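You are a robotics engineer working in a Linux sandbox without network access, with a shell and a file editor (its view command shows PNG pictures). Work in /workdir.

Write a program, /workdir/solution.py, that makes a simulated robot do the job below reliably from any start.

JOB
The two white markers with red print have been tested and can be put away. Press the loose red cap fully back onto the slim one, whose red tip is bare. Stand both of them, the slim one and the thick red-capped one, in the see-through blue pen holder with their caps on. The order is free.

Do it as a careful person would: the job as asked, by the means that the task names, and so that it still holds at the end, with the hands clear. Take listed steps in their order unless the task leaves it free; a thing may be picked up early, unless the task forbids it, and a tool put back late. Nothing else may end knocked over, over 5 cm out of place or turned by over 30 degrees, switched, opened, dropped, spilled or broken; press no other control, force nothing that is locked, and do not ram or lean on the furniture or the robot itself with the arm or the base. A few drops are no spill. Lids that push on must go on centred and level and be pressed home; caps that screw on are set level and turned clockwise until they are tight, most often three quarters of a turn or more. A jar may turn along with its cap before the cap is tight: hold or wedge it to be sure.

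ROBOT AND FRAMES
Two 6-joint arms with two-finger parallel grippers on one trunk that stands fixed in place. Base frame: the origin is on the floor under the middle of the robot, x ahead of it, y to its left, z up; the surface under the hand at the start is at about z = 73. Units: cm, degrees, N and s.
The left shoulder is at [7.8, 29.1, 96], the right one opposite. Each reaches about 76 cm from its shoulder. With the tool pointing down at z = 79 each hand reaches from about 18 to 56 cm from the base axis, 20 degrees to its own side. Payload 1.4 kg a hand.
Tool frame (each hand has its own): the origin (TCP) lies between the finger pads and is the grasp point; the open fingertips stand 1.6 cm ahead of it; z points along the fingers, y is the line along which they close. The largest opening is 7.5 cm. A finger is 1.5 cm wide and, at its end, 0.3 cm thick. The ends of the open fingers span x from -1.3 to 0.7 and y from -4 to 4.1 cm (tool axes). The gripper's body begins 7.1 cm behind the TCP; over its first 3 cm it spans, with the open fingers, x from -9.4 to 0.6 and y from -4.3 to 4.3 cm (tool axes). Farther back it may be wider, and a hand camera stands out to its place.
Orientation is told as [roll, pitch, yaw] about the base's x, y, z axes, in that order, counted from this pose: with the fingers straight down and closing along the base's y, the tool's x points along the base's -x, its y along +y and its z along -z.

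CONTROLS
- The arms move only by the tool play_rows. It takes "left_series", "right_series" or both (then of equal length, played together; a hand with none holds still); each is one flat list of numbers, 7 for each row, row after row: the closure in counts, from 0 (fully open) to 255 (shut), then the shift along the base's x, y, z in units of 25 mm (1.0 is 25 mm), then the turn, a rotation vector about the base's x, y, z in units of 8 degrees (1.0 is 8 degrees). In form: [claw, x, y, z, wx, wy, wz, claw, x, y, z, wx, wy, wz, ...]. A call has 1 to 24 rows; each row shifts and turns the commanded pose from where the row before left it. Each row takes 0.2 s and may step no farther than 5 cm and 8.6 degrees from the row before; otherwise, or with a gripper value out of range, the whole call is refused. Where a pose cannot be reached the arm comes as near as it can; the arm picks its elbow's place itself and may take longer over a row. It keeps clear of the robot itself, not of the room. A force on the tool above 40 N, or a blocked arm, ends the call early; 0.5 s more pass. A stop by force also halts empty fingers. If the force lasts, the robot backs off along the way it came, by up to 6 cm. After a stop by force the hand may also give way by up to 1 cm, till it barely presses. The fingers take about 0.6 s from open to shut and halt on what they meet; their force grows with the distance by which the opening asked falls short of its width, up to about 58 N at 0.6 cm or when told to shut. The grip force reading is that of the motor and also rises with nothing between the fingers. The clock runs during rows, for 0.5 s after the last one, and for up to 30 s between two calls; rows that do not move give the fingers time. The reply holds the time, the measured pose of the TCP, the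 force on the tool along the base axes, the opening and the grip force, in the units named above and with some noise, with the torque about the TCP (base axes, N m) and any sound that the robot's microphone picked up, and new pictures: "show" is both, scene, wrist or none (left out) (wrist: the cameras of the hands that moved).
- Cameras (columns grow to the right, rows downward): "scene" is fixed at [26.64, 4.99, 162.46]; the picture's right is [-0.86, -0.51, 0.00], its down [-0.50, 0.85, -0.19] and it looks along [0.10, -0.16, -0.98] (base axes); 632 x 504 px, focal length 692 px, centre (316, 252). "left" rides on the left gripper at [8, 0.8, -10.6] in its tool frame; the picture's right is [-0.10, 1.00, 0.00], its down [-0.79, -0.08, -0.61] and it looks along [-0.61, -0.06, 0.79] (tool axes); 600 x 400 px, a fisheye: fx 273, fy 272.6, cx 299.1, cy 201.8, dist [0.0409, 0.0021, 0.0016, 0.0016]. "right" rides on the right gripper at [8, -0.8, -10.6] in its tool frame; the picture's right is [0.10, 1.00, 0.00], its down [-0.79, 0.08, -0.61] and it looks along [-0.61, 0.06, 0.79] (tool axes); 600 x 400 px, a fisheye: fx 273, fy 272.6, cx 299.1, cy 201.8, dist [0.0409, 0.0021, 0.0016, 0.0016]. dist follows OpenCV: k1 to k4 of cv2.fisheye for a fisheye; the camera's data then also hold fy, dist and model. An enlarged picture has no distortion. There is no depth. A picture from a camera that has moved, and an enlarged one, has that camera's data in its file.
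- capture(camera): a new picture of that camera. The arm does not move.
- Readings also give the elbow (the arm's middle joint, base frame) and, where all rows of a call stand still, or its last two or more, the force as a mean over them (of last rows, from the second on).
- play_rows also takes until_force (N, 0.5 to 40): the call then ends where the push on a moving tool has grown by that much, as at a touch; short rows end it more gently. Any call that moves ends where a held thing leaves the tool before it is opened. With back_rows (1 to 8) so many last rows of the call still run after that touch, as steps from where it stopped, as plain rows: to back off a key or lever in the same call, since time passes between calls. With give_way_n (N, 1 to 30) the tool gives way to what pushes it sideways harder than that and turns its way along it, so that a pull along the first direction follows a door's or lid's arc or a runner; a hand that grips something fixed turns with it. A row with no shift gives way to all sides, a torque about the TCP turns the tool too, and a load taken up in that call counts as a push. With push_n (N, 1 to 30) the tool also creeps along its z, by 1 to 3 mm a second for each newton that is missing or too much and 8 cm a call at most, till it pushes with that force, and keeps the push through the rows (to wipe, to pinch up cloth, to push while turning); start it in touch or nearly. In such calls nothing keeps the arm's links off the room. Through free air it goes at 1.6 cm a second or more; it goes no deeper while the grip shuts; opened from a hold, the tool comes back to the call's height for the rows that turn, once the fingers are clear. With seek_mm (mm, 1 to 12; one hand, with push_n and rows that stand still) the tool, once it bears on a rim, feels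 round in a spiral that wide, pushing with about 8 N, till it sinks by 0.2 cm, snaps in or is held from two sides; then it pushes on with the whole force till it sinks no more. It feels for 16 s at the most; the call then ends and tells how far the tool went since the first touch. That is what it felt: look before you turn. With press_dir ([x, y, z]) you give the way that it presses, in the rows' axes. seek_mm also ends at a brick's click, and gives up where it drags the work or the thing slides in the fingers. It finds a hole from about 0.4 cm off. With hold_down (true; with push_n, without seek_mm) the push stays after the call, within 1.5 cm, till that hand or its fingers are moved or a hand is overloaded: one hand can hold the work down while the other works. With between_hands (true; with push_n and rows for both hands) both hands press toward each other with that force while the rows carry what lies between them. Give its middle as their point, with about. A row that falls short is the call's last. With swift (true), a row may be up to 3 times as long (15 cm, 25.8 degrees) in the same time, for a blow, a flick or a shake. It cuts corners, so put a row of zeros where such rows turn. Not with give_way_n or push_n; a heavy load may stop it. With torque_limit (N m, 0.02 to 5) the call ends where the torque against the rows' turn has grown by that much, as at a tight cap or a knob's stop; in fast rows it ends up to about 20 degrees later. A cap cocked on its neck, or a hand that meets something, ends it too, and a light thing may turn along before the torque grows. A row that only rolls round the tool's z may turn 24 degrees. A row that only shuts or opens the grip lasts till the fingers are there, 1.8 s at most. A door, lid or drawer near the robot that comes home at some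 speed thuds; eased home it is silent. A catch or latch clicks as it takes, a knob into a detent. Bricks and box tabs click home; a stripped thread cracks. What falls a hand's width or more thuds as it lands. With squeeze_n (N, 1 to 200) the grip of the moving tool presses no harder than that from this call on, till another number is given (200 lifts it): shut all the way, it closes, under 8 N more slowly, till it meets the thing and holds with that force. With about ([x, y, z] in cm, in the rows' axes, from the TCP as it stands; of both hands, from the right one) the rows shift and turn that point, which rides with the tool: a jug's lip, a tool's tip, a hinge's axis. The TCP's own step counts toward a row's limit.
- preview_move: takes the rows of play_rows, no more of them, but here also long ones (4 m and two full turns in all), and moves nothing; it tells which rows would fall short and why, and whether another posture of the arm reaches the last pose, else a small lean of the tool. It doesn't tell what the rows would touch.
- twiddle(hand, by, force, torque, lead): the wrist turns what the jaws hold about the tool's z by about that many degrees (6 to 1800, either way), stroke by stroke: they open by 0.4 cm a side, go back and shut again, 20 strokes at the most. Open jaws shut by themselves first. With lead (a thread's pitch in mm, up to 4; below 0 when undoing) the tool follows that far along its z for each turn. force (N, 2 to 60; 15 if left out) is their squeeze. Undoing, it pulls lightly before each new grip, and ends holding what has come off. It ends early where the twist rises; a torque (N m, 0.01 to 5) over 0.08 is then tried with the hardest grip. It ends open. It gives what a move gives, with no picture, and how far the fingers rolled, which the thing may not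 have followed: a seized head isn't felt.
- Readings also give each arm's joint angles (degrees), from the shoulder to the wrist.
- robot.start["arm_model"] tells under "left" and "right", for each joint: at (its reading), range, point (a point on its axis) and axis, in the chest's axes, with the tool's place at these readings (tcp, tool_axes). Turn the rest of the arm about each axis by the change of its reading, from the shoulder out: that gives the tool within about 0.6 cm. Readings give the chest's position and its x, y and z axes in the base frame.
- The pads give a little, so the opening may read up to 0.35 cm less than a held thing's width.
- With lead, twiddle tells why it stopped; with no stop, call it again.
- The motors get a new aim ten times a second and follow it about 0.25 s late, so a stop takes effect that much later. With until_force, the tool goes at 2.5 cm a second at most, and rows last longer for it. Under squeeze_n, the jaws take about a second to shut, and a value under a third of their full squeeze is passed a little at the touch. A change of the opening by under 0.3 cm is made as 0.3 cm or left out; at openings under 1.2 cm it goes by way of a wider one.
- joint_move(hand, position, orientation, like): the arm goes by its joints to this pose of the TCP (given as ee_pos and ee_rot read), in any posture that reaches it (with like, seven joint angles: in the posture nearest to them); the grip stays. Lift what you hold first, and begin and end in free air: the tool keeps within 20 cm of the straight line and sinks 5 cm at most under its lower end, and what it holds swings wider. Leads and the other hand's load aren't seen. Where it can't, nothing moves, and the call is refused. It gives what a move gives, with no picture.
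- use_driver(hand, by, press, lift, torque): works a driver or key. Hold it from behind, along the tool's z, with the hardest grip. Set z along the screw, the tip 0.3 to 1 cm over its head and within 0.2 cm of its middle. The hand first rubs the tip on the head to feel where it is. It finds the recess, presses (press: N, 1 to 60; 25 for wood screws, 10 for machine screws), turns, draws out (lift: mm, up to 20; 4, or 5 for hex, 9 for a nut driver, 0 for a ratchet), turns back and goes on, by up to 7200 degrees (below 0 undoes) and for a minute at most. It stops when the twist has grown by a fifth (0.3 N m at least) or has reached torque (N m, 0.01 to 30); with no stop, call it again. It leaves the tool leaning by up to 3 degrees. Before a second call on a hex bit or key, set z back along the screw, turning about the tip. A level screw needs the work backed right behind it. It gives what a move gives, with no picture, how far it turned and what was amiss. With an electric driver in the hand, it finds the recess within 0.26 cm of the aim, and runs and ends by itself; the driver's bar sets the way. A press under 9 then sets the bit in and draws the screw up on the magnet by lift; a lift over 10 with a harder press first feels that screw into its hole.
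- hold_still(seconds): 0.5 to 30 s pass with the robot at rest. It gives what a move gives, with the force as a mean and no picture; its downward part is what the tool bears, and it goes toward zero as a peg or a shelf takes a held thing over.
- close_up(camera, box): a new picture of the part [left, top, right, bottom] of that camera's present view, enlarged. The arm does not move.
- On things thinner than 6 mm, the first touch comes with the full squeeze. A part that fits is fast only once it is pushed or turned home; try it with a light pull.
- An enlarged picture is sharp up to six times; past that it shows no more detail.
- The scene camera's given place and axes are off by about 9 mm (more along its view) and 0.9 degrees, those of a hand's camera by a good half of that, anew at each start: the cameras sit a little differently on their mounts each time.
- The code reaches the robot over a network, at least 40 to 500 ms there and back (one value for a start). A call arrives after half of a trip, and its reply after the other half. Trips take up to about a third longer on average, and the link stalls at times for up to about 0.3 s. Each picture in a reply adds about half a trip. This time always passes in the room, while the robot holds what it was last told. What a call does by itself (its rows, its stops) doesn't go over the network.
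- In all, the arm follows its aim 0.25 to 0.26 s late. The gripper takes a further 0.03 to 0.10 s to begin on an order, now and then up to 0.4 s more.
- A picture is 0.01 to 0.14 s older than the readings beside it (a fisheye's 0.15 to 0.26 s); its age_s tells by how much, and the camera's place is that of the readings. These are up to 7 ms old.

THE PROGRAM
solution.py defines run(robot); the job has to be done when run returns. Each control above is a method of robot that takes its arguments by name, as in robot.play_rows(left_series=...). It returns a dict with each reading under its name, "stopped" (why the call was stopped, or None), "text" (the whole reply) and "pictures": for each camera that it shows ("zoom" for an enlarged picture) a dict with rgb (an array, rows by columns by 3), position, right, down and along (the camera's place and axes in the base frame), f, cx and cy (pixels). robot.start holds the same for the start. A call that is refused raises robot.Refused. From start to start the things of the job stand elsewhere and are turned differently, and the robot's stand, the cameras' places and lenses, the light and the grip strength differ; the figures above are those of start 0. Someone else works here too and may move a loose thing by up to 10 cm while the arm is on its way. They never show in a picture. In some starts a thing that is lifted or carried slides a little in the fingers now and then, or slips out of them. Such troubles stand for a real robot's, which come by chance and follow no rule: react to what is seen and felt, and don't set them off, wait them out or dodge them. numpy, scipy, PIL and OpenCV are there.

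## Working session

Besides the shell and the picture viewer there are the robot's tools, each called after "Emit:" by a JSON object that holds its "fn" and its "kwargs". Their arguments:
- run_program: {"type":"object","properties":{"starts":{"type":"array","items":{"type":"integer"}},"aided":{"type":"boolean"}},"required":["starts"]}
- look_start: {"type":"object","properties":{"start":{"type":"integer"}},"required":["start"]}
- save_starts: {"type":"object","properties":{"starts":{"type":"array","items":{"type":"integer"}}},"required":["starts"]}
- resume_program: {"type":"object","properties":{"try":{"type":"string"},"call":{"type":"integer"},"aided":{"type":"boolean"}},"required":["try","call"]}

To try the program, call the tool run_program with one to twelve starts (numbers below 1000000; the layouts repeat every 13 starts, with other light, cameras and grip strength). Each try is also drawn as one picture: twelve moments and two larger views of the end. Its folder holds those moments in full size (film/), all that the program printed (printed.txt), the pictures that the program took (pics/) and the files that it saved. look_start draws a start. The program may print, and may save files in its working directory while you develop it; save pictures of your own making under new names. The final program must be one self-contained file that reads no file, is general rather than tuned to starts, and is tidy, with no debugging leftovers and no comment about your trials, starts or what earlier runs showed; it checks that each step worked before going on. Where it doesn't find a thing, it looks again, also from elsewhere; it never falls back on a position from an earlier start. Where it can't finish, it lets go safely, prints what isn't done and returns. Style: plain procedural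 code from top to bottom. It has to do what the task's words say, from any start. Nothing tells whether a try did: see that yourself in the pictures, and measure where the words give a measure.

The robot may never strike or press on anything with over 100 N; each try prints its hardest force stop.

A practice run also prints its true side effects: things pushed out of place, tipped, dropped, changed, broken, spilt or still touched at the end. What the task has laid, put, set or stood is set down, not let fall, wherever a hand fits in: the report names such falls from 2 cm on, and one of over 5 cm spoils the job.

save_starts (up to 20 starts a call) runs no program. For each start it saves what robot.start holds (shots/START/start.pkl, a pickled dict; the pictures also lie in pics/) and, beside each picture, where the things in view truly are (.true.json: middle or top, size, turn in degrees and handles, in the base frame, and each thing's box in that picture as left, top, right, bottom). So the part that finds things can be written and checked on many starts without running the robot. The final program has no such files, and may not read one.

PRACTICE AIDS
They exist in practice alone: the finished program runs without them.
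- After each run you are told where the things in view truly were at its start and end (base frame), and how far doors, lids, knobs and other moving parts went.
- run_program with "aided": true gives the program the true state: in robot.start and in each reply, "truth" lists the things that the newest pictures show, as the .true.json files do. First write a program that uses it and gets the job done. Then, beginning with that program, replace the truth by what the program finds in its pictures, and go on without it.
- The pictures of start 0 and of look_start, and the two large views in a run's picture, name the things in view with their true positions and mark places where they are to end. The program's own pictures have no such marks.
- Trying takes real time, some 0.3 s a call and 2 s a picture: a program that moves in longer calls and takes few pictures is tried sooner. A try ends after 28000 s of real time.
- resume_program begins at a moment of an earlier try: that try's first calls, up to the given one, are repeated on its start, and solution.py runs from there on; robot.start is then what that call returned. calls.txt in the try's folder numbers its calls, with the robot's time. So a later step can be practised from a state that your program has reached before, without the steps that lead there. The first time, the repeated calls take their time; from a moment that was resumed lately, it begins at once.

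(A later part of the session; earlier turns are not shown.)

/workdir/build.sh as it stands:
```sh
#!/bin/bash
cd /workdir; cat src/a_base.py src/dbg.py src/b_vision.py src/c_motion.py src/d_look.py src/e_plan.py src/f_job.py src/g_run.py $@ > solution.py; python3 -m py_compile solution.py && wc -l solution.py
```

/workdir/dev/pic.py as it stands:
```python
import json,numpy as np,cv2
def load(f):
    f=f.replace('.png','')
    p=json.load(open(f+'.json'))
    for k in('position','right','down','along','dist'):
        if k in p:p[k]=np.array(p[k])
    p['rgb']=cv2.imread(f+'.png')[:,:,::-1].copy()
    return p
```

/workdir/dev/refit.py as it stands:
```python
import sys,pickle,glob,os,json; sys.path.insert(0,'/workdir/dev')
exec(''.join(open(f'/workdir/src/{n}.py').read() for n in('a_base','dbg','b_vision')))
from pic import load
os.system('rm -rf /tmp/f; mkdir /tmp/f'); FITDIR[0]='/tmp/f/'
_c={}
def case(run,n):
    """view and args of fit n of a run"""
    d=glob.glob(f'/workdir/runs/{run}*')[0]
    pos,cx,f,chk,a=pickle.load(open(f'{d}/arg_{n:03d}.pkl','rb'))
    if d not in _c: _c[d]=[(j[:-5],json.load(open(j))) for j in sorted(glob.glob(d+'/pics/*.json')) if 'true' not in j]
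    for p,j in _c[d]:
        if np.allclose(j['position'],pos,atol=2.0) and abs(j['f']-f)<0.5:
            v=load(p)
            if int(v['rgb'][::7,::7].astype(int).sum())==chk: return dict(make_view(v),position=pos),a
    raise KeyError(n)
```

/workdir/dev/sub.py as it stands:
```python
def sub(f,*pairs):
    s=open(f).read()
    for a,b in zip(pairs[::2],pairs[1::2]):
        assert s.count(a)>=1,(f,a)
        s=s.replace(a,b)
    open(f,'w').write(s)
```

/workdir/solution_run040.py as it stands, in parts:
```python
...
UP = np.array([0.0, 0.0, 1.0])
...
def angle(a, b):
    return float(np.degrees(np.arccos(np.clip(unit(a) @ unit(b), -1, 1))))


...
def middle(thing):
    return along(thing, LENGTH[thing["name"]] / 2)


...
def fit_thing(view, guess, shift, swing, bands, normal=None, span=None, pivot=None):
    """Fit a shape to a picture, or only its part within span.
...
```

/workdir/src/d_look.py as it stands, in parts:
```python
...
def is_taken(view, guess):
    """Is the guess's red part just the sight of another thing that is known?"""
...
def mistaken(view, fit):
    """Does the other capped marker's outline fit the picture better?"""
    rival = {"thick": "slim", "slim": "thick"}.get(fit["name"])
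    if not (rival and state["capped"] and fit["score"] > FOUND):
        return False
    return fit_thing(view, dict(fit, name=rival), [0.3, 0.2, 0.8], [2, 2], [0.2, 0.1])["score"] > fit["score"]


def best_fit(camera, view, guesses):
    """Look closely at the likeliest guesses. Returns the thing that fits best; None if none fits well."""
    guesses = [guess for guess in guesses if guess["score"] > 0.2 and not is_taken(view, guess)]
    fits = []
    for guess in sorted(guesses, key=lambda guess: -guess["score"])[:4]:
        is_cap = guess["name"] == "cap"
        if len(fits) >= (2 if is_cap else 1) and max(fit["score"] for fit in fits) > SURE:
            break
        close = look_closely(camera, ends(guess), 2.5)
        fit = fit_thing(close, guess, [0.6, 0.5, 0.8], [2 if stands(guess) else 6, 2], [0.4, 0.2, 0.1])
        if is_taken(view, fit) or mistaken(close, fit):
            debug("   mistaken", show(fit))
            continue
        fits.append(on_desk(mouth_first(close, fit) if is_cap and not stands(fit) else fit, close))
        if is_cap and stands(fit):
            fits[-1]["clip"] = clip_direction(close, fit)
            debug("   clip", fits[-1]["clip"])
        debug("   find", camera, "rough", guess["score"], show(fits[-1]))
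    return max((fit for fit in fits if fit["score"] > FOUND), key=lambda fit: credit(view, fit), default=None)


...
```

```bash
cd /workdir && grep -H "find .*\(slim\|thick\) mid.*score 0.[4-9]" runs/03[6-9]_*/log.txt runs/041*/log.txt 2>/dev/null | grep "axis \[0. 0. 1.\]" | sed 's/runs.//; s/.log.txt//' | cut -c1-150 | awk '{k=$1; sub(/:.*/,"",k); c[k]++; if (c[k]<=6) print}' | head -60; cat dev/sub.py
```

```text
039_start715:[52|49]    find scene rough 0.9 thick mid [25.79 -9.02 79.92] axis [0. 0. 1.] score 0.80
039_start730:[461|366]    find scene rough 0.31 slim mid [52.17 -8.29 79.8 ] axis [0. 0. 1.] score 0.44
039_start730:[478|381]    find right rough 0.34 thick mid [53.08 -2.25 79.92] axis [0. 0. 1.] score 0.42
039_start730:[596|497]    find right rough 0.34 thick mid [52.85 -2.35 79.92] axis [0. 0. 1.] score 0.41
039_start730:[630|528]    find right rough 0.25 thick mid [51.36 -2.71 79.92] axis [0. 0. 1.] score 0.51
039_start730:[656|555]    find right rough 0.34 thick mid [52.99 -2.19 79.92] axis [0. 0. 1.] score 0.40
039_start730:[714|613]    find right rough 0.34 thick mid [52.79 -2.32 79.92] axis [0. 0. 1.] score 0.41
039_start731:[76|55]    find scene rough 0.29 thick mid [52.14 -7.73 79.92] axis [0. 0. 1.] score 0.52
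039_start731:[350|250]    find scene rough 0.29 thick mid [52.12 -7.94 79.92] axis [0. 0. 1.] score 0.49
039_start732:[56|45]    find scene rough 0.83 thick mid [28.96 -8.65 79.92] axis [0. 0. 1.] score 0.64
039_start732:[56|46]    find scene rough 0.56 thick mid [ 50.7  -12.99  79.92] axis [0. 0. 1.] score 0.47
039_start732:[56|48]    find scene rough 0.41 thick mid [ 50.65 -19.95  79.92] axis [0. 0. 1.] score 0.52
039_start732:[82|67]    find scene rough 0.83 thick mid [28.96 -8.65 79.92] axis [0. 0. 1.] score 0.64
039_start732:[82|68]    find scene rough 0.56 thick mid [ 50.74 -13.08  79.92] axis [0. 0. 1.] score 0.51
039_start732:[82|69]    find scene rough 0.54 thick mid [ 50.75 -14.55  79.92] axis [0. 0. 1.] score 0.48
039_start733:[75|61]    find scene rough 0.53 thick mid [ 49.84 -12.31  79.92] axis [0. 0. 1.] score 0.54
039_start733:[75|62]    find scene rough 0.47 thick mid [40.23 -9.14 79.92] axis [0. 0. 1.] score 0.40
039_start733:[131|125]    find scene rough 0.47 thick mid [40.22 -9.14 79.92] axis [0. 0. 1.] score 0.40
039_start733:[131|126]    find scene rough 0.46 thick mid [ 49.93 -14.71  79.92] axis [0. 0. 1.] score 0.40
039_start733:[188|189]    find scene rough 0.47 thick mid [40.23 -9.14 79.92] axis [0. 0. 1.] score 0.40
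039_start733:[244|254]    find scene rough 0.53 thick mid [ 49.9  -12.51  79.92] axis [0. 0. 1.] score 0.42
041_start738:[310|264]    find scene rough 0.35 slim mid [ 58.36 -27.64  79.8 ] axis [0. 0. 1.] score 0.64
041_start738:[310|270]    find scene rough 0.41 slim mid [ 58.37 -27.66  79.8 ] axis [0. 0. 1.] score 0.64
041_start738:[310|278]    find scene rough 0.42 slim mid [ 58.35 -27.63  79.8 ] axis [0. 0. 1.] score 0.64
041_start738:[310|285]    find scene rough 0.41 slim mid [ 58.37 -27.66  79.8 ] axis [0. 0. 1.] score 0.64
041_start738:[365|332]    find scene rough 0.35 slim mid [ 58.35 -27.64  79.8 ] axis [0. 0. 1.] score 0.64
041_start738:[446|423]    find scene rough 0.35 slim mid [ 58.36 -27.65  79.8 ] axis [0. 0. 1.] score 0.64
def sub(f,*pairs):
    s=open(f).read()
    for a,b in zip(pairs[::2],pairs[1::2]):
        assert s.count(a)>=1,(f,a)
        s=s.replace(a,b)
    open(f,'w').write(s)
```

```bash
cd /workdir && cat > /tmp/lean.py <<'E'
exec(open('/workdir/dev/refit.py').read())
for run,lim in (('039_start715',60),('039_start732',45),('039_start731',40),('039_start733',40),('041_start738',0)):
    files=sorted(glob.glob(f'/workdir/runs/{run}/arg_*.pkl'))
    files=files[:lim] if lim else files[-10:]
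    for f in files:
        n=int(f[-7:-4]); a=pickle.load(open(f,'rb'))[4]
        if isinstance(a[0],dict) and a[0]['name'] in('thick','slim') and np.allclose(a[0]['axis'],UP) and a[1]==[0.6,0.5,0.8]:
            try: v,a=case(run,n)
            except KeyError: continue
            t=fit_thing(v,*a)
            print(run,n,t['name'],middle(t),'score %.2f lean %.1f sight %.1f sight0 %.1f'%(t['score'],angle(t['axis'],UP),angle(t['axis'],v['position']-middle(t)),angle(UP,v['position']-middle(t))))
E
python3 /tmp/lean.py
```

```text
039_start715 17 thick [25.78 -9.03 79.88] score 0.80 lean 1.2 sight 19.2 sight0 20.4
039_start732 16 thick [28.95 -8.64 79.89] score 0.64 lean 0.4 sight 16.2 sight0 16.6
039_start732 17 thick [ 50.7  -13.    80.06] score 0.47 lean 4.5 sight 0.3 sight0 4.7
039_start732 18 thick [ 50.74 -16.61  79.6 ] score 0.39 lean 1.8 sight 1.1 sight0 2.2
039_start732 19 thick [ 50.65 -19.95  80.16] score 0.52 lean 0.9 sight 0.9 sight0 0.2
039_start732 33 thick [28.95 -8.64 79.89] score 0.64 lean 0.4 sight 16.3 sight0 16.6
039_start732 34 thick [ 50.74 -13.09  80.1 ] score 0.51 lean 5.2 sight 0.8 sight0 4.6
039_start732 35 thick [ 50.75 -14.56  80.1 ] score 0.48 lean 3.3 sight 0.6 sight0 3.6
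039_start732 36 thick [ 50.65 -20.9   79.87] score 0.46 lean 0.9 sight 0.0 sight0 0.9
039_start732 44 thick [ 34.97 -13.06  80.75] score 0.30 lean 4.6 sight 14.6 sight0 17.0
039_start732 45 thick [ 35.42 -12.44  79.46] score 0.25 lean 3.0 sight 19.2 sight0 17.9
039_start731 26 thick [29.96 -3.19 79.88] score 0.36 lean 10.2 sight 1.1 sight0 11.0
039_start731 27 thick [52.6  -7.79 78.93] score 0.52 lean 0.6 sight 24.5 sight0 25.2
039_start731 28 thick [ 52.48 -22.15  79.91] score 0.15 lean 1.3 sight 27.4 sight0 27.8
039_start731 29 thick [ 58.66 -20.72  79.77] score 0.15 lean 0.9 sight 29.9 sight0 30.4
039_start731 37 thick [ 34.91 -12.84  79.93] score 0.37 lean 5.5 sight 16.0 sight0 16.5
039_start731 38 thick [ 46.77 -21.06  79.83] score 0.11 lean 3.9 sight 37.9 sight0 38.2
039_start731 39 thick [ 50.35 -20.67  79.49] score 0.15 lean 5.5 sight 40.9 sight0 43.1
039_start733 26 thick [ 49.85 -12.32  79.81] score 0.54 lean 5.9 sight 1.6 sight0 7.5
039_start733 27 thick [40.18 -9.2  79.05] score 0.40 lean 5.2 sight 0.0 sight0 5.2
039_start733 28 thick [ 49.56 -14.43  79.8 ] score 0.32 lean 4.8 sight 5.7 sight0 8.7
039_start733 29 thick [ 49.51 -17.4   79.84] score 0.31 lean 4.3 sight 9.2 sight0 10.5
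039_start733 37 thick [ 38.29 -10.3   79.53] score 0.29 lean 6.1 sight 21.0 sight0 26.4
039_start733 38 thick [ 41.09 -13.9   80.1 ] score 0.16 lean 0.5 sight 28.4 sight0 28.0
039_start733 39 thick [62.93 20.4  80.12] score 0.15 lean 0.9 sight 68.3 sight0 67.6
041_start738 210 thick [ 63.37 -25.48  80.  ] score 0.25 lean 4.4 sight 19.4 sight0 20.1
041_start738 211 thick [ 58.03 -26.96  79.82] score 0.26 lean 4.2 sight 15.1 sight0 17.2
041_start738 212 thick [ 62.91 -25.57  80.1 ] score 0.23 lean 3.8 sight 18.1 sight0 19.9
041_start738 215 slim [ 64.29 -25.22  79.82] score 0.22 lean 2.3 sight 19.2 sight0 20.6
041_start738 216 slim [ 58.24 -27.6   80.21] score 0.64 lean 17.1 sight 0.5 sight0 17.6
041_start738 218 slim [ 62.49 -25.36  79.85] score 0.25 lean 4.1 sight 16.6 sight0 19.5
```

```bash
cd /workdir/src && python3 - <<'E'
exec(open('../dev/sub.py').read())
sub('d_look.py',
'''def best_fit(camera, view, guesses):''',
'''def end_on(view, fit):
    """Is a marker seen so nearly along its axis that any red spot would fit its outline?"""
    return fit["name"] != "cap" and angle(fit["axis"], view["position"] - middle(fit)) < 6


def best_fit(camera, view, guesses):''',
'''if is_taken(view, fit) or mistaken(close, fit):''',
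'''if is_taken(view, fit) or end_on(close, fit) or mistaken(close, fit):''')
E
cd .. && python3 dev/strip.py && cat src/c_motion.py
```

```text
make_thing shadows {'name'}
sample shadows {'name'}
outline shadows {'pieces', 'name'}
fit_thing shadows {'name'}
fit_upright_marker shadows {'name'}
rough_guesses shadows {'name'}
clearance shadows {'name'}
on_desk shadows {'name'}
find_thing shadows {'name'}
note_things shadows {'name'}
survey shadows {'name'}
grip_at shadows {'name'}
best_place shadows {'name'}
storing_grip shadows {'name'}
moving_grips shadows {'name'}
standing_grips shadows {'name'}
fits_fingers shadows {'name'}
pick shadows {'name'}
take shadows {'name'}
holding shadows {'name'}
find_again shadows {'name'}
take_by_cap shadows {'name'}
seen_in_holder shadows {'name'}
fallen_into_holder shadows {'name'}
store_marker shadows {'name'}
look_for_strays shadows {'name'}
run shadows {'name'}
1808 lines; 0 over 120; longest 120

# ---------------------------------------------------------------- the arms

def link_angles(arm, pose):
    """The six angles of the arm's links for a pose of the tool; NaN out of reach."""
    p, R = pose
    wrist = p + R @ arm["wrist"] - arm["base"]
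    bearing = np.arctan2(wrist[1], wrist[0])
    out = np.array([np.cos(bearing), np.sin(bearing), 0.0])
    z = R[:, 2]
    pitch = np.arctan2(z @ out, z[2]) % (2 * np.pi)
    upper, fore, last = arm["links"]
    r, h = wrist @ out - arm["shoulder"] - last * np.sin(pitch), wrist[2] - last * np.cos(pitch)
    d = np.hypot(r, h)
    if not abs(upper - fore) < d < upper + fore:
        return np.full(6, np.nan)
    shoulder = np.arctan2(r, h) - np.arccos((upper ** 2 + d ** 2 - fore ** 2) / (2 * upper * d))
    elbow = np.pi - np.arccos((upper ** 2 + fore ** 2 - d ** 2) / (2 * upper * fore))
    unrolled = out * np.cos(pitch) - UP * np.sin(pitch)
    swing = np.arcsin(np.clip(z[1] * out[0] - z[0] * out[1], -1, 1))
    roll = np.arctan2(-unrolled @ R[:, 1], unrolled @ R[:, 0])
    return np.degrees([bearing, shoulder, elbow, pitch - shoulder - elbow, swing, roll])


def make_arm(start, hand):
    model = start["arm_model"][hand]
    chest, origin = np.array(start["chest axes"]).T, np.array(start["chest position"])
    points = np.array(model["point"])[JOINTS] @ chest.T + origin
    axes = unit(np.array(model["axis"])[JOINTS] @ chest.T)
    pose = chest @ model["tcp"] + origin, Rotation.from_matrix(chest @ np.array(model["tool_axes"]).T).as_matrix()
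    wrist, z = points[5] + axes[5] * ((points[4] - points[5]) @ axes[5]), pose[1][:, 2]
    arm = {"at": np.array(model["at"])[JOINTS], "range": np.array(model["range"])[JOINTS], "points": points,
           "axes": axes, "pose": pose, "wrist": pose[1].T @ (wrist - pose[0]),
           "base": np.r_[points[0, :2], points[1, 2]], "shoulder": np.linalg.norm((points[1] - points[0])[:2]),
           "links": np.linalg.norm(np.diff([points[1], points[2], points[3], wrist], axis=0), axis=1),
           "sign": np.sign([axes[0, 2], 1, 1, 1, axes[4] @ np.cross(z, axes[1]), axes[5] @ z])}
    arm["zero"] = arm["at"] - arm["sign"] * link_angles(arm, pose)
    return arm


def joints_for(hand, pose):
    arm = state["arm"][hand]
    return arm["zero"] + arm["sign"] * link_angles(arm, pose)


def chain(hand, joints):
    """The tool's pose at these joint angles, and each joint's place and axis."""
    arm = state["arm"][hand]
    turns = Rotation.from_rotvec(arm["axes"] * np.radians(joints - arm["at"])[:, None]).as_matrix()
    R, t, points, axes = np.eye(3), np.zeros(3), [], []
    for point, axis, Q in zip(arm["points"], arm["axes"], turns):
        points.append(R @ point + t)
        axes.append(R @ axis)
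        R, t = R @ Q, t + R @ (point - Q @ point)
    return (R @ arm["pose"][0] + t, R @ arm["pose"][1]), np.array(points), np.array(axes)


def joint_margin(hand, pose):
    """Degrees to the nearest joint limit. An almost straight elbow counts for less, having little reach to give."""
    joints, limits = joints_for(hand, pose), state["arm"][hand]["range"]
    margins = np.r_[joints - limits[:, 0], limits[:, 1] - joints, ((joints[2] - limits[2, 0]) / 12) ** 2 - 4]
    return -99.0 if np.isnan(margins).any() else float(margins.min())


def hand_pose(hand):
    reply = state["reply"]
    R = Rotation.from_euler("xyz", reply[hand + "_ee_rot"], degrees=True).as_matrix() @ DOWN
    return np.array(reply[hand + "_ee_pos"], float), R


def joint_lag(hand):
    """By how much each joint's aim leads the joint."""
    return joints_for(hand, state["aim"][hand]) - joints_for(hand, hand_pose(hand))


def nudged(hand, pose, degrees):
    """The pose with each joint turned on by so much."""
    joints = joints_for(hand, pose)
    if np.isnan(joints).any():
        return pose
    (p0, R0), (p, R) = chain(hand, joints)[0], chain(hand, joints + degrees)[0]
    return pose[0] + p - p0, R @ R0.T @ pose[1]


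def finger_gap(hand):
    return float(state["reply"][hand + "_finger_gap"])


def in_hand(hand):
    """The held thing in the base frame."""
    return to_base(state["held"][hand], hand_pose(hand))


def pinched_at(held):
    """How far from its foot the fingers have a thing."""
    return (PAD - held["foot"]) @ held["axis"]


def hangs(hand):
    """Does the hand have a marker by the end of its cap? Then it has to keep it plumb."""
    return bool(state["held"][hand]) and pinched_at(state["held"][hand]) > NECK


def raised(pose, height):
    return pose[0] + UP * height, pose[1]


def drawn_back(pose, distance):
    return pose[0] - distance * pose[1][:, 2], pose[1]


def other_hand(hand):
    return HANDS[1 - HANDS.index(hand)]


# ---------------------------------------------------------------- keeping clear

def hand_spheres(gap, held=None):
    """The hand as spheres (x, y, z, radius) in the tool frame; the first two are the fingertips."""
    finger = [(-0.3, 1.0, 0.3), (0.0, -0.5, 0.5), (-1.2, -0.5, 0.5), (-0.1, -2.3, 0.75), (-2.6, -2.3, 0.6),
              (-0.4, -4.2, 1.05), (-2.6, -4.2, 1.0), (-4.8, -4.2, 0.9)]
    finger += [(x, -6.1, 1.3) for x in (-0.6, -3.1, -5.6, -8.1)]
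    spheres = [(x, side * (gap / 2 + r), z, r) for x, z, r in finger for side in (-1, 1)]
    spheres += [(x, y, -8.4, 1.5) for x in (-0.8, -3.2, -5.6, -8.0) for y in (-2.9, 0, 2.9)]
    spheres += [(-4.4, 0, -12, 3.5), (-4.4, 0, -16.6, 5), (-4.4, 0, -23, 6)]  # the wrist
    spheres += [(2, 0, -12.5, 1.3), (5, 0, -12, 1.3), (8.6, 0, -11.4, 2.4)]  # the camera
    if held:
        spheres += [(*along(held, s), RADIUS[held["name"]]) for s in np.linspace(0.5, LENGTH[held["name"]] - 0.5, 7)]
    return np.array(spheres)


def placed_spheres(spheres, pose):
    return pose[0] + spheres[:, :3] @ pose[1].T, spheres[:, 3]


def arm_spheres(hand, pose, spheres):
    """The hand's spheres placed at a pose, with more for the forearm and the wrist."""
    points, radii = placed_spheres(spheres, pose)
    places = chain(hand, np.nan_to_num(joints_for(hand, pose)))[1]
    return np.r_[points, np.linspace(places[2], places[3], 5), places[4:5]], np.r_[radii, 7.5, 7.5, 7.5, 6.5, 5.5, 6.0]


def outside(out, over):
    """The distance to a block for points so far out from its side and over its top."""
    return np.where((out > 0) & (over > 0), np.hypot(out, over), np.maximum(out, over))


def clearance(points, radii, ignore=None):
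    """The least distance from these spheres to the robot's plate, the wall, the holder and the job's things."""
    distances = [outside(points[:, 0] - PLATE_EDGE, points[:, 2] - PLATE_TOP), points[:, 1] - RIGHT_LIMIT]
    if state["holder"]:
        top = state["holder"]["top"]
        distances.append(outside(np.linalg.norm((points - top)[:, :2], axis=1) - HOLDER_RADIUS, points[:, 2] - RIM))
        for offset in state["stored"].values():
            distances.append(segment_distance(points, top + offset, top + offset + 1.7 * UP) - 2.0)
    for name, thing in state["things"].items():
        if name != ignore:
            distances.append(segment_distance(points, *ends(thing)) - RADIUS[name])
    return float(np.min(np.array(distances) - radii))


def distance_between(first, second):
    """The least distance between two sets of placed spheres."""
    return float(np.min(np.linalg.norm(first[0][:, None] - second[0], axis=2) - first[1][:, None] - second[1]))


# ---------------------------------------------------------------- moving

def take_aim(hand):
    """Reckon the aim anew from where the hand is, as at the start and after a stop."""
    state["aim"][hand], state["slack"][hand] = hand_pose(hand), np.array([-SLACK, SLACK]) / 2


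def trailing(hand):
    """How far the hand is from its aim."""
    return float(np.linalg.norm(state["aim"][hand][0] - hand_pose(hand)[0]))


def play(hand, poses, rest=0, **options):
    """Take the aim through these poses, a row for each. False if the arm stopped short or lost what it held."""
    rows, (p0, R0) = [], state["aim"][hand]
    for p, R in poses:
        rows.append([state["claw"][hand], *((p - p0) / 2.5), *(turn_vector(R @ R0.T) / 8)])
        p0, R0 = p, R
    rows += [[state["claw"][hand], 0, 0, 0, 0, 0, 0]] * rest
    for i in range(0, len(rows), 24):
        series = [float(v) for row in rows[i:i + 24] for v in row]
        reply = state["reply"] = state["robot"].play_rows(**{hand + "_series": series}, **options)
        state["snapped"] |= "snap" in reply["text"]
        state["aim"][hand] = poses[min(i + 24, len(poses)) - 1] if poses else (p0, R0)
        debug_reply(hand, reply)
        dropped = [side for side in HANDS if state["held"][side] and finger_gap(side) < 0.6]
        for side in dropped:
            state["held"][side] = None
            debug("DROPPED", side)
        if reply["stopped"] or "out of reach" in reply["text"]:
            take_aim(hand)
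            return False
        if dropped:
            return False
    return True


def line(start, end, step):
    """Poses along the straight line from start to end, at most step apart."""
    shift, swing = end[0] - start[0], turn_vector(end[1] @ start[1].T)
    n = int(max(np.linalg.norm(shift) / step, np.linalg.norm(swing) / 6)) + 1
    return [(start[0] + shift * i / n, Rotation.from_rotvec(np.radians(swing) * i / n).as_matrix() @ start[1])
            for i in range(1, n + 1)]


def relax(hand):
    """Stop pressing on what the hand touches."""
    return play(hand, line(state["aim"][hand], nudged(hand, hand_pose(hand), state["slack"][hand].mean(0)), 1.0))


def steer(hand, pose, step=1.0):
    """Move the hand straight to the pose. False if it is out of reach or something is in the way.

    Friction holds a joint until its aim leads it by the slack, which differs between the two ways of turning.
    The slack is taken up first, and measured anew from how the joints followed."""
    start, lag, (low, high) = hand_pose(hand), joint_lag(hand), state["slack"][hand]
    before = joints_for(hand, start)
    way = joints_for(hand, pose) - before
    if np.isnan(way + lag).any():
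        return False
    lead = np.where(way > 0.05, high, np.where(way < -0.05, low, np.clip(lag, low, high)))
    aims = line(state["aim"][hand], nudged(hand, start, lead), 3.0) if np.abs(lead - lag).max() > 0.3 else []
    if not play(hand, aims + [nudged(hand, stop, lead) for stop in line(start, pose, step)]):
        return False
    if trailing(hand) > BLOCKED:
        debug("BLOCKED steer", trailing(hand))
        relax(hand)
        return False
    moved, lag = joints_for(hand, hand_pose(hand)) - before, joint_lag(hand)
    low, high = np.where(moved < -0.1, lag, low), np.where(moved > 0.1, lag, high)
    state["slack"][hand] = np.array([np.fmin(low, lag), np.fmax(high, lag)])
    debug_steer(hand, pose, start)
    return True


def settle(hand, pose, tolerance=0.15, tries=3):
    """Steer the hand till it is at the pose. False if something is in the way."""
    for _ in range(tries):
        p, R = hand_pose(hand)
        if np.linalg.norm(pose[0] - p) < tolerance and np.linalg.norm(turn_vector(pose[1] @ R.T)) < 8 * tolerance:
            break
        if not steer(hand, pose):
            return False
    return True


def rise(hand, height, step=1.5):
    return steer(hand, raised(hand_pose(hand), height), step)


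def lower(hand, pose, beyond, axis=UP, step=0.4):
    """Go down the axis to the pose and at most `beyond` farther, till something bears the hand.

    Returns how far above the pose the hand came to rest; None if the arm was stopped."""
    height, held_up, free_slack = (hand_pose(hand)[0] - pose[0]) @ axis, 0.0, state["slack"][hand]
    while height > 0.15 - beyond and held_up < (1.1 if height < 0.6 else 1.8) * step:
        if not steer(hand, (pose[0] + max(height - step, -beyond) * axis, pose[1])):
            return None
        before, height = height, (hand_pose(hand)[0] - pose[0]) @ axis
        held_up = max(0.0, held_up + 0.7 * min(step, before + beyond) - max(0.0, before - height))
        if held_up == 0:
            free_slack = state["slack"][hand]
    state["slack"][hand] = free_slack
    return float(height)


def push(hand, pose, point, force):
    """Aim so far beyond the pose that the hand, held up there, presses at the point with that force (N)."""
    _, places, axes = chain(hand, joints_for(hand, hand_pose(hand)))
    twist = np.degrees(np.cross(axes, (point - places) / 100) @ force / STIFFNESS)
    low, high = state["slack"][hand]
    lead = twist + low + (high - low) * ramp(twist, -0.3, 0.3)
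    return play(hand, line(state["aim"][hand], nudged(hand, pose, lead), 1.0))


def set_opening(hand, gap):
    """The fingers go to this opening with the hand's next move."""
    state["claw"][hand] = 255 * max(0.0, 1 - gap / 7.5)


def grip(hand, gap, squeeze=200):
    """Open the fingers to gap, or shut them with 0."""
    set_opening(hand, gap)
    play(hand, [], 2, squeeze_n=squeeze)


def joint_path(hand, poses):
    """Row-sized steps from pose to pose, even in the joints; None if one is out of reach."""
    path = []
    for a, b in zip(poses, poses[1:]):
        qa, qb = joints_for(hand, a), joints_for(hand, b)
        if np.isnan(qa + qb).any():
            return None
        if np.abs(qb - qa).max() < 0.01:
            continue
        n = int(max(np.abs(qb - qa).max() / 9, np.linalg.norm(b[0] - a[0]) / 3.5)) + 1
        while True:
            leg = [chain(hand, qa + (qb - qa) * i / n)[0] for i in range(1, n)] + [b]
            if all(np.linalg.norm(d[0] - c[0]) < 3.8 and np.trace(d[1] @ c[1].T) > 1 + 2 * np.cos(np.radians(8.4))
                   for c, d in zip([a] + leg, leg)):
                break
            n += 1 + n // 10
        path += leg
    return path


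def lifted(hand, pose, spheres, floor):
    """The pose raised till all of the hand is above floor, drawn toward the shoulder if reach needs it."""
    points, radii = placed_spheres(spheres, pose)
    p, R = raised(pose, max(0.0, floor - np.min(points[:, 2] - radii)))
    inward = unit(across(state["arm"][hand]["base"] - p, UP))
    options = [(p + inward * d, R) for d in (0, 2, 4, 7, 10, 14, -3, -6)]
    return next((o for o in options if joint_margin(hand, o) > 0), pose)


def parking_pose(hand):
    side, held = LEFTWARD[hand], state["held"][hand]
    if hangs(hand):
        return placing_pose(held, np.array([34.0, side * 8.0, DESK + 9]), UP, heading(90 - side * 65.0))
    place = [31.0, side * 24.0, 88.0] if held else [25.0, side * 30.0, 95.0]
    return np.array(place), turn([0, 1, 0], -10) @ DOWN


def travel(hand, goal):
    """Go to a pose over the things on the desk, by the shortest of a few ways that keeps clear."""
    if joint_margin(hand, goal) < 0:
        return False
    start, other = state["aim"][hand], other_hand(hand)
    spheres = hand_spheres(max(finger_gap(hand), 7.5 * (1 - state["claw"][hand] / 255)), state["held"][hand])
    neighbour = arm_spheres(other, hand_pose(other), hand_spheres(finger_gap(other), state["held"][other]))

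    def room(pose):
        points, radii = placed_spheres(spheres, pose)
        return np.array([clearance(points - SAG * UP, radii),
                         distance_between(arm_spheres(hand, pose, spheres), neighbour),
                         np.min(points[:, 2] - radii) - DESK - 6])

    wanted = np.minimum(3.0, np.minimum(room(start), room(goal)) - 0.3)
    best, best_room = None, -np.inf
    for floor, detour in [(9, 0), (13, 0), (18, 0), (24, 0), (18, 1)]:
        stops = [start, lifted(hand, start, spheres, DESK + floor)] + [raised(parking_pose(hand), 6)] * detour
        path = joint_path(hand, stops + [lifted(hand, goal, spheres, DESK + floor), goal])
        if path is not None:
            spare = min(np.min(room(pose) - wanted) for pose in [start] + path)
            if spare > best_room:
                best, best_room = path, spare
            if spare >= 0:
                break
    debug("travel", hand, goal[0], "rows", best and len(best), "spare", best_room)
    if best_room < -1.5 or not play(hand, best):
        return False
    debug("   travel lag", trailing(hand))
    if trailing(hand) > BLOCKED:
        debug("BLOCKED travel", trailing(hand))
        play(hand, ([start] + best)[-2:-6:-1])
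        take_aim(hand)
        return False
    if len(best) > 1:
        forward = ramp(joints_for(hand, best[-1]) - joints_for(hand, best[-2]), -0.5, 0.5)
        width = np.clip(np.diff(state["slack"][hand], axis=0)[0], 0.5 * SLACK, 2 * SLACK)
        state["slack"][hand] = np.nan_to_num(joint_lag(hand) + width * np.array([-forward, 1 - forward]))
    return True


def park(hand):
    if not state["held"][hand]:
        set_opening(hand, max(OPENING, finger_gap(hand)))
    if np.linalg.norm(state["aim"][hand][0] - parking_pose(hand)[0]) > 1 and not travel(hand, parking_pose(hand)):
        rise(hand, 5)
        travel(hand, parking_pose(hand))
```

```bash
cd /workdir && cat src/e_plan.py
```

```text
# ---------------------------------------------------------------- choosing grips and places

def grip_at(name, s, slope, pad=PAD):
    """A thing in the tool frame, pinched at s, its axis turned by slope from the tool's x toward the wrist."""
    axis = np.array([np.cos(np.radians(slope)), 0.0, -np.sin(np.radians(slope))])
    return make_thing(name, pad - s * axis, axis)


def placing_pose(held, foot, axis, side):
    """The tool's pose that puts the held thing there, with the fingers closing along side."""
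    R = frame(axis, side) @ frame(held["axis"], [0, 1, 0]).T
    return foot - R @ held["foot"], R


def closing_sides(held, thing):
    """Directions in which the fingers may close on a thing on the desk, each with a cost."""
    if stands(thing):
        clip = thing.get("clip", UP)  # a cap that is pinched on its clip may shoot out
        return [(3 * ramp(abs(side @ clip), 0.4, 0.9) ** 2 + 0.5 * (side @ clip) ** 2, side)
                for side in heading(np.arange(0, 360, 10.0))]
    level = np.cross(thing["axis"], UP) * np.sign(held["axis"][0])
    return [((roll / 10) ** 2, turn(thing["axis"], roll) @ level) for roll in (0, -7, 7, -14, 14)]


def free_room(points):
    """The least distance from these points to where the desk is not bare."""
    cells = np.clip((2 * np.array(points)[:, :2] + [0, 100]).astype(int), 0, np.array(state["free"].shape) - 1)
    return float(state["free"][cells[:, 0], cells[:, 1]].min(initial=10))


def crowding(spheres, pose):
    """A cost for the hand's low parts coming near other things on the desk."""
    points, radii = placed_spheres(spheres, pose)
    return np.exp(-free_room(points[points[:, 2] - radii < DESK + 2.7]))


def nearness(hand, pose, spheres):
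    """A cost for the arm coming near the other one where that is parked."""
    other = other_hand(hand)
    parked = arm_spheres(other, parking_pose(other), hand_spheres(OPENING, state["held"][other]))
    return np.exp((5 - distance_between(arm_spheres(hand, raised(pose, 6), spheres), parked)) / 1.5)


def risk(hand, pose, headroom, spheres, ignore=None):
    """How cramped the hand is at the pose, and its joints up to headroom over it; infinite where it cannot be."""
    joints = joint_margin(hand, pose)
    if joints < 2:
        return np.inf
    points, radii = placed_spheres(spheres, pose)
    margins = np.array([(min(joints, joint_margin(hand, raised(pose, headroom))) - 2) / 6,
                        (clearance(points, radii, ignore) - 0.2) / 1.3,
                        (np.min((points[:, 2] - radii)[6:]) - DESK - 0.2) / 0.8])
    return float(np.exp(-margins) @ [2, 4, 1]) if margins.min() > 0 else np.inf


def cheapest(options):
    """The option whose first item, its cost, is least; None if none is feasible. After failures the choice varies."""
    return min((option for option in options if option[0] < np.inf), default=None,
               key=lambda option: option[0] + 0.5 * state["failures"] * state["dice"].random())


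def best_grasp(thing, grips):
    """Of the grips (cost, hand, thing in the tool frame), the easiest here: cost, hand, grip and closing side."""
    spheres, options = hand_spheres(OPENING), []
    for later, hand, held in grips:
        for extra, side in closing_sides(held, thing):
            pose = placing_pose(held, thing["foot"], thing["axis"], side)
            cost = later + extra + risk(hand, pose, 7, spheres, thing["name"])
            if cost < np.inf:
                options.append((cost + 1.5 * crowding(spheres, pose) + nearness(hand, pose, spheres), hand, held, side))
    return cheapest(options)


def best_place(hand, grips):
    """Where to put the held thing down so that it can be taken with one of the grips: cost and tool pose."""
    held, spheres, options = state["held"][hand], hand_spheres(OPENING), []
    name = held["name"]
    standing = name == "cap" and abs(held["axis"][2]) > 0.5
    for centre in level_grid(np.arange(29, 47, 4.0), np.arange(-18, 19, 4.0), DESK).reshape(-1, 3):
        for axis in [UP] if standing else heading(np.arange(0, 360, 30.0)):
            thing = make_thing(name, centre if standing else centre + RADIUS[name] * UP - axis * LENGTH[name] / 2, axis)
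            points = np.linspace(*ends(thing), 6)
            room = min(free_room(points) + 1, clearance(points, np.zeros(6)))
            for _, side in closing_sides(held, thing)[::2 if standing else 5] if room > 1 else []:
                pose = placing_pose(held, thing["foot"], axis, side)
                cost = risk(hand, pose, 5, spheres) + 2 * np.exp(1 - room / 1.5) + 2 * crowding(spheres, pose)
                cost += nearness(hand, pose, spheres) + np.linalg.norm(pose[0] - hand_pose(hand)[0]) / 200
                options.append((cost, pose, thing))
    ranked = []
    for cost, pose, thing in sorted((o for o in options if o[0] < np.inf), key=lambda option: option[0])[:120]:
        again = best_grasp(thing, grips)
        ranked.append((cost + (again[0] if again else 5 + angle(thing["axis"], [0, -1, 0]) / 30), pose))
    return cheapest(ranked)


def compartments(holder):
    """Offsets from the holder's axis to the middle of each of its empty compartments."""
    offsets = 2.46 * heading(holder["spin"] + (SPOKES + np.r_[SPOKES[1:], 360]) / 2)
    return [o for o in offsets if all(np.linalg.norm(o - used) > 1.8 for used in state["stored"].values())]


def insertions(hand, held, offsets):
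    """Ways to stand the held marker in one of these compartments: cost, its offset and the closing side."""
    spheres, options = hand_spheres(OPENING - 1), []
    inward = heading(-60.0 * LEFTWARD[hand])  # fingers that point this way leave room for the other hand to watch
    for offset in offsets:
        for side in heading(azimuth(inward) + np.arange(50, 131, 5.0)):
            pose = placing_pose(held, state["holder"]["top"] + offset - (RIM - HOLDER_FLOOR) * UP, UP, side)
            cost = risk(hand, pose, 17, spheres)
            if cost < np.inf:
                cost += 0.5 * risk(hand, drawn_back(pose, 5), 4, spheres) + 0.6 * (1 - pose[1][:, 2] @ inward)
                options.append((cost, offset, side))
    return options


def best_insertion(hand, held):
    """The easiest of the insertions. The first marker has to leave the fingers room for the second."""
    if state["stored"]:
        return cheapest(insertions(hand, held, compartments(state["holder"])))
    options = []
    for offset in compartments(state["holder"]):
        first = insertions(hand, held, [offset])
        state["stored"] = {held["name"]: offset}
        second = first and best_insertion(hand, held)
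        state["stored"] = {}
        options += [(cost + (second[0] if second else 20), offset, side) for cost, _, side in first]
    return cheapest(options)


def storing_grip(name):
    """The grip by the cap that lets a hand, the left if possible, stand the marker in the holder: cost, hand, grip."""
    grips = [(hand, grip_at(name, 12.3, slope, PAD - [0, 0, 0.3])) for hand in HANDS for slope in (156, 160, 164)]
    plans = [best_insertion(hand, held) for hand, held in grips]
    return cheapest((plan[0] + 4 * (hand == "right"), hand, held) for plan, (hand, held) in zip(plans, grips) if plan)


def moving_grips(thing):
    """Grips with which a free hand can move a thing to a better place."""
    name = thing["name"]
    if stands(thing):
        holds = [(2.8, 100), (2.8, 112)] if name == "cap" else [(7.5, 20), (7.5, 40)]
    else:
        holds = [(LENGTH[name] * part, slope) for part in (0.35, 0.5, 0.65) for slope in (-15, 0, 20, 160, 180, 195)]
    return [(0.0, hand, grip_at(name, *hold)) for hand in HANDS if not state["held"][hand] for hold in holds]


def standing_grips(hand, name):
    """The grip near its middle that lets the hand hold a marker upright, with its upper end free."""
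    return [(0.0, hand, grip_at(name, 7.5, 20))]


def capping_grips():
    """Grips from above that let the left hand push the cap on."""
    return [(0.0, "left", grip_at("cap", 2.8, 112)), (0.3, "left", grip_at("cap", 2.8, 118))]


def righting_grips():
    """Slanting grips that let a free hand stand a lying cap on its mouth."""
    return [(0.0, hand, grip_at("cap", 3.4, 144)) for hand in HANDS if not state["held"][hand]]


def best_lookouts(hand, working_pose):
    """From where the hand's camera watches the other hand work over the holder: cost and two poses, well apart."""
    worker, spheres, choices = other_hand(hand), hand_spheres(7.5), []
    working = hand_spheres(OPENING, state["held"][worker])
    busy = [arm_spheres(worker, raised(working_pose, -drop), working) for drop in (0, 13)]
    ahead = unit(across(working_pose[1][:, 2], UP))
    for bearing in np.arange(-110, 111, 10.0):
        options = []
        for slope in (30, 38, 46, 54):
            for distance in (26, 30, 34, 40):
                pose = viewing_pose(hand, state["holder"]["top"], bearing, slope, distance)
                cost = risk(hand, pose, 0, spheres)
                if cost < np.inf:
                    room = min(distance_between(arm_spheres(hand, pose, spheres), arm) for arm in busy)
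                    cost += np.exp((3 - room) / 1.5) + (heading(bearing) @ ahead) ** 4
                    cost += distance / 30 + abs(slope - 42) / 40
                    options.append((cost if room > 3 else np.inf, bearing, pose))
        choices += filter(None, [cheapest(options)])
    return cheapest([(a[0] + b[0] + 0.6 / np.sin(np.radians(a[1] - b[1])) ** 2, a[2], b[2])
                     for a in choices for b in choices if 20 <= a[1] - b[1] <= 120])


def upright_poses(hand, height):
    """Poses in which the hand holds its marker upright, so high over the desk: cost, spot, closing side and pose."""
    marker, spheres, options = state["held"][hand], hand_spheres(OPENING), []
    if pinched_at(marker) > SHOULDER - 1.2:  # the fingers are where the other hand has to work
        return []
    spots = level_grid(np.arange(27, 40, 2.0), LEFTWARD[hand] * np.arange(-10, 9, 2.0), DESK + height)
    for spot in spots.reshape(-1, 3):
        for side in heading(-90 - LEFTWARD[hand] * np.arange(108, 121, 4.0)):
            pose = placing_pose(marker, spot, UP, side)
            cost = risk(hand, pose, 4, spheres)
            if cost < np.inf:
                cost += 3 * np.exp(-clearance(*arm_spheres(hand, pose, spheres[:0])) / 1.5)
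                options.append((cost, spot, side, pose))
    return options


def cramping(hand, pose, other_pose, spheres):
    """A cost for the hands and the arms coming near each other at these poses."""
    hands = distance_between(placed_spheres(spheres, pose), placed_spheres(spheres, other_pose))
    arms = distance_between(arm_spheres(hand, pose, spheres[:0]),
                            arm_spheres(other_hand(hand), other_pose, spheres[:0]))
    return 2 * np.exp(-hands) + np.exp((6 - arms) / 2)


def best_capping():
    """Where the right hand stands the marker and how the left brings the cap: cost, spot and both closing sides."""
    spheres, options = hand_spheres(1.2), []
    for cost, spot, marker_side, below in upright_poses("right", 0):
        cost += np.exp(1.5 - free_room([spot])) + 0.5 * np.exp(-free_room([below[0] + below[1] @ [-9.4, 0, -7.1]]) / 2)
        for cap_side in heading(np.arange(-55, -29, 5.0)):
            above = placing_pose(state["held"]["left"], spot + SHOULDER * UP, UP, cap_side)
            cramped = risk("left", above, 8, spheres) + cramping("right", below, above, spheres)
            options.append((cost + cramped, spot, marker_side, cap_side))
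    return cheapest(options)


def best_handover(taker, held):
    """How the other hand offers its marker for that grip: cost, the giver's pose and the taker's closing side."""
    giver, spheres, options = other_hand(taker), hand_spheres(OPENING), []
    for cost, spot, _, below in upright_poses(giver, 6.5):
        cost += risk(giver, drawn_back(below, 5), 0, spheres)
        for side in heading(90 - LEFTWARD[taker] * np.arange(70, 111, 10.0)) if cost < np.inf else []:
            above = placing_pose(held, spot, UP, side)
            reaching = risk(taker, above, 0, spheres) + risk(taker, drawn_back(above, 8), 0, spheres)
            options.append((cost + reaching + cramping(giver, below, above, spheres), below, side))
    return cheapest(options)
```

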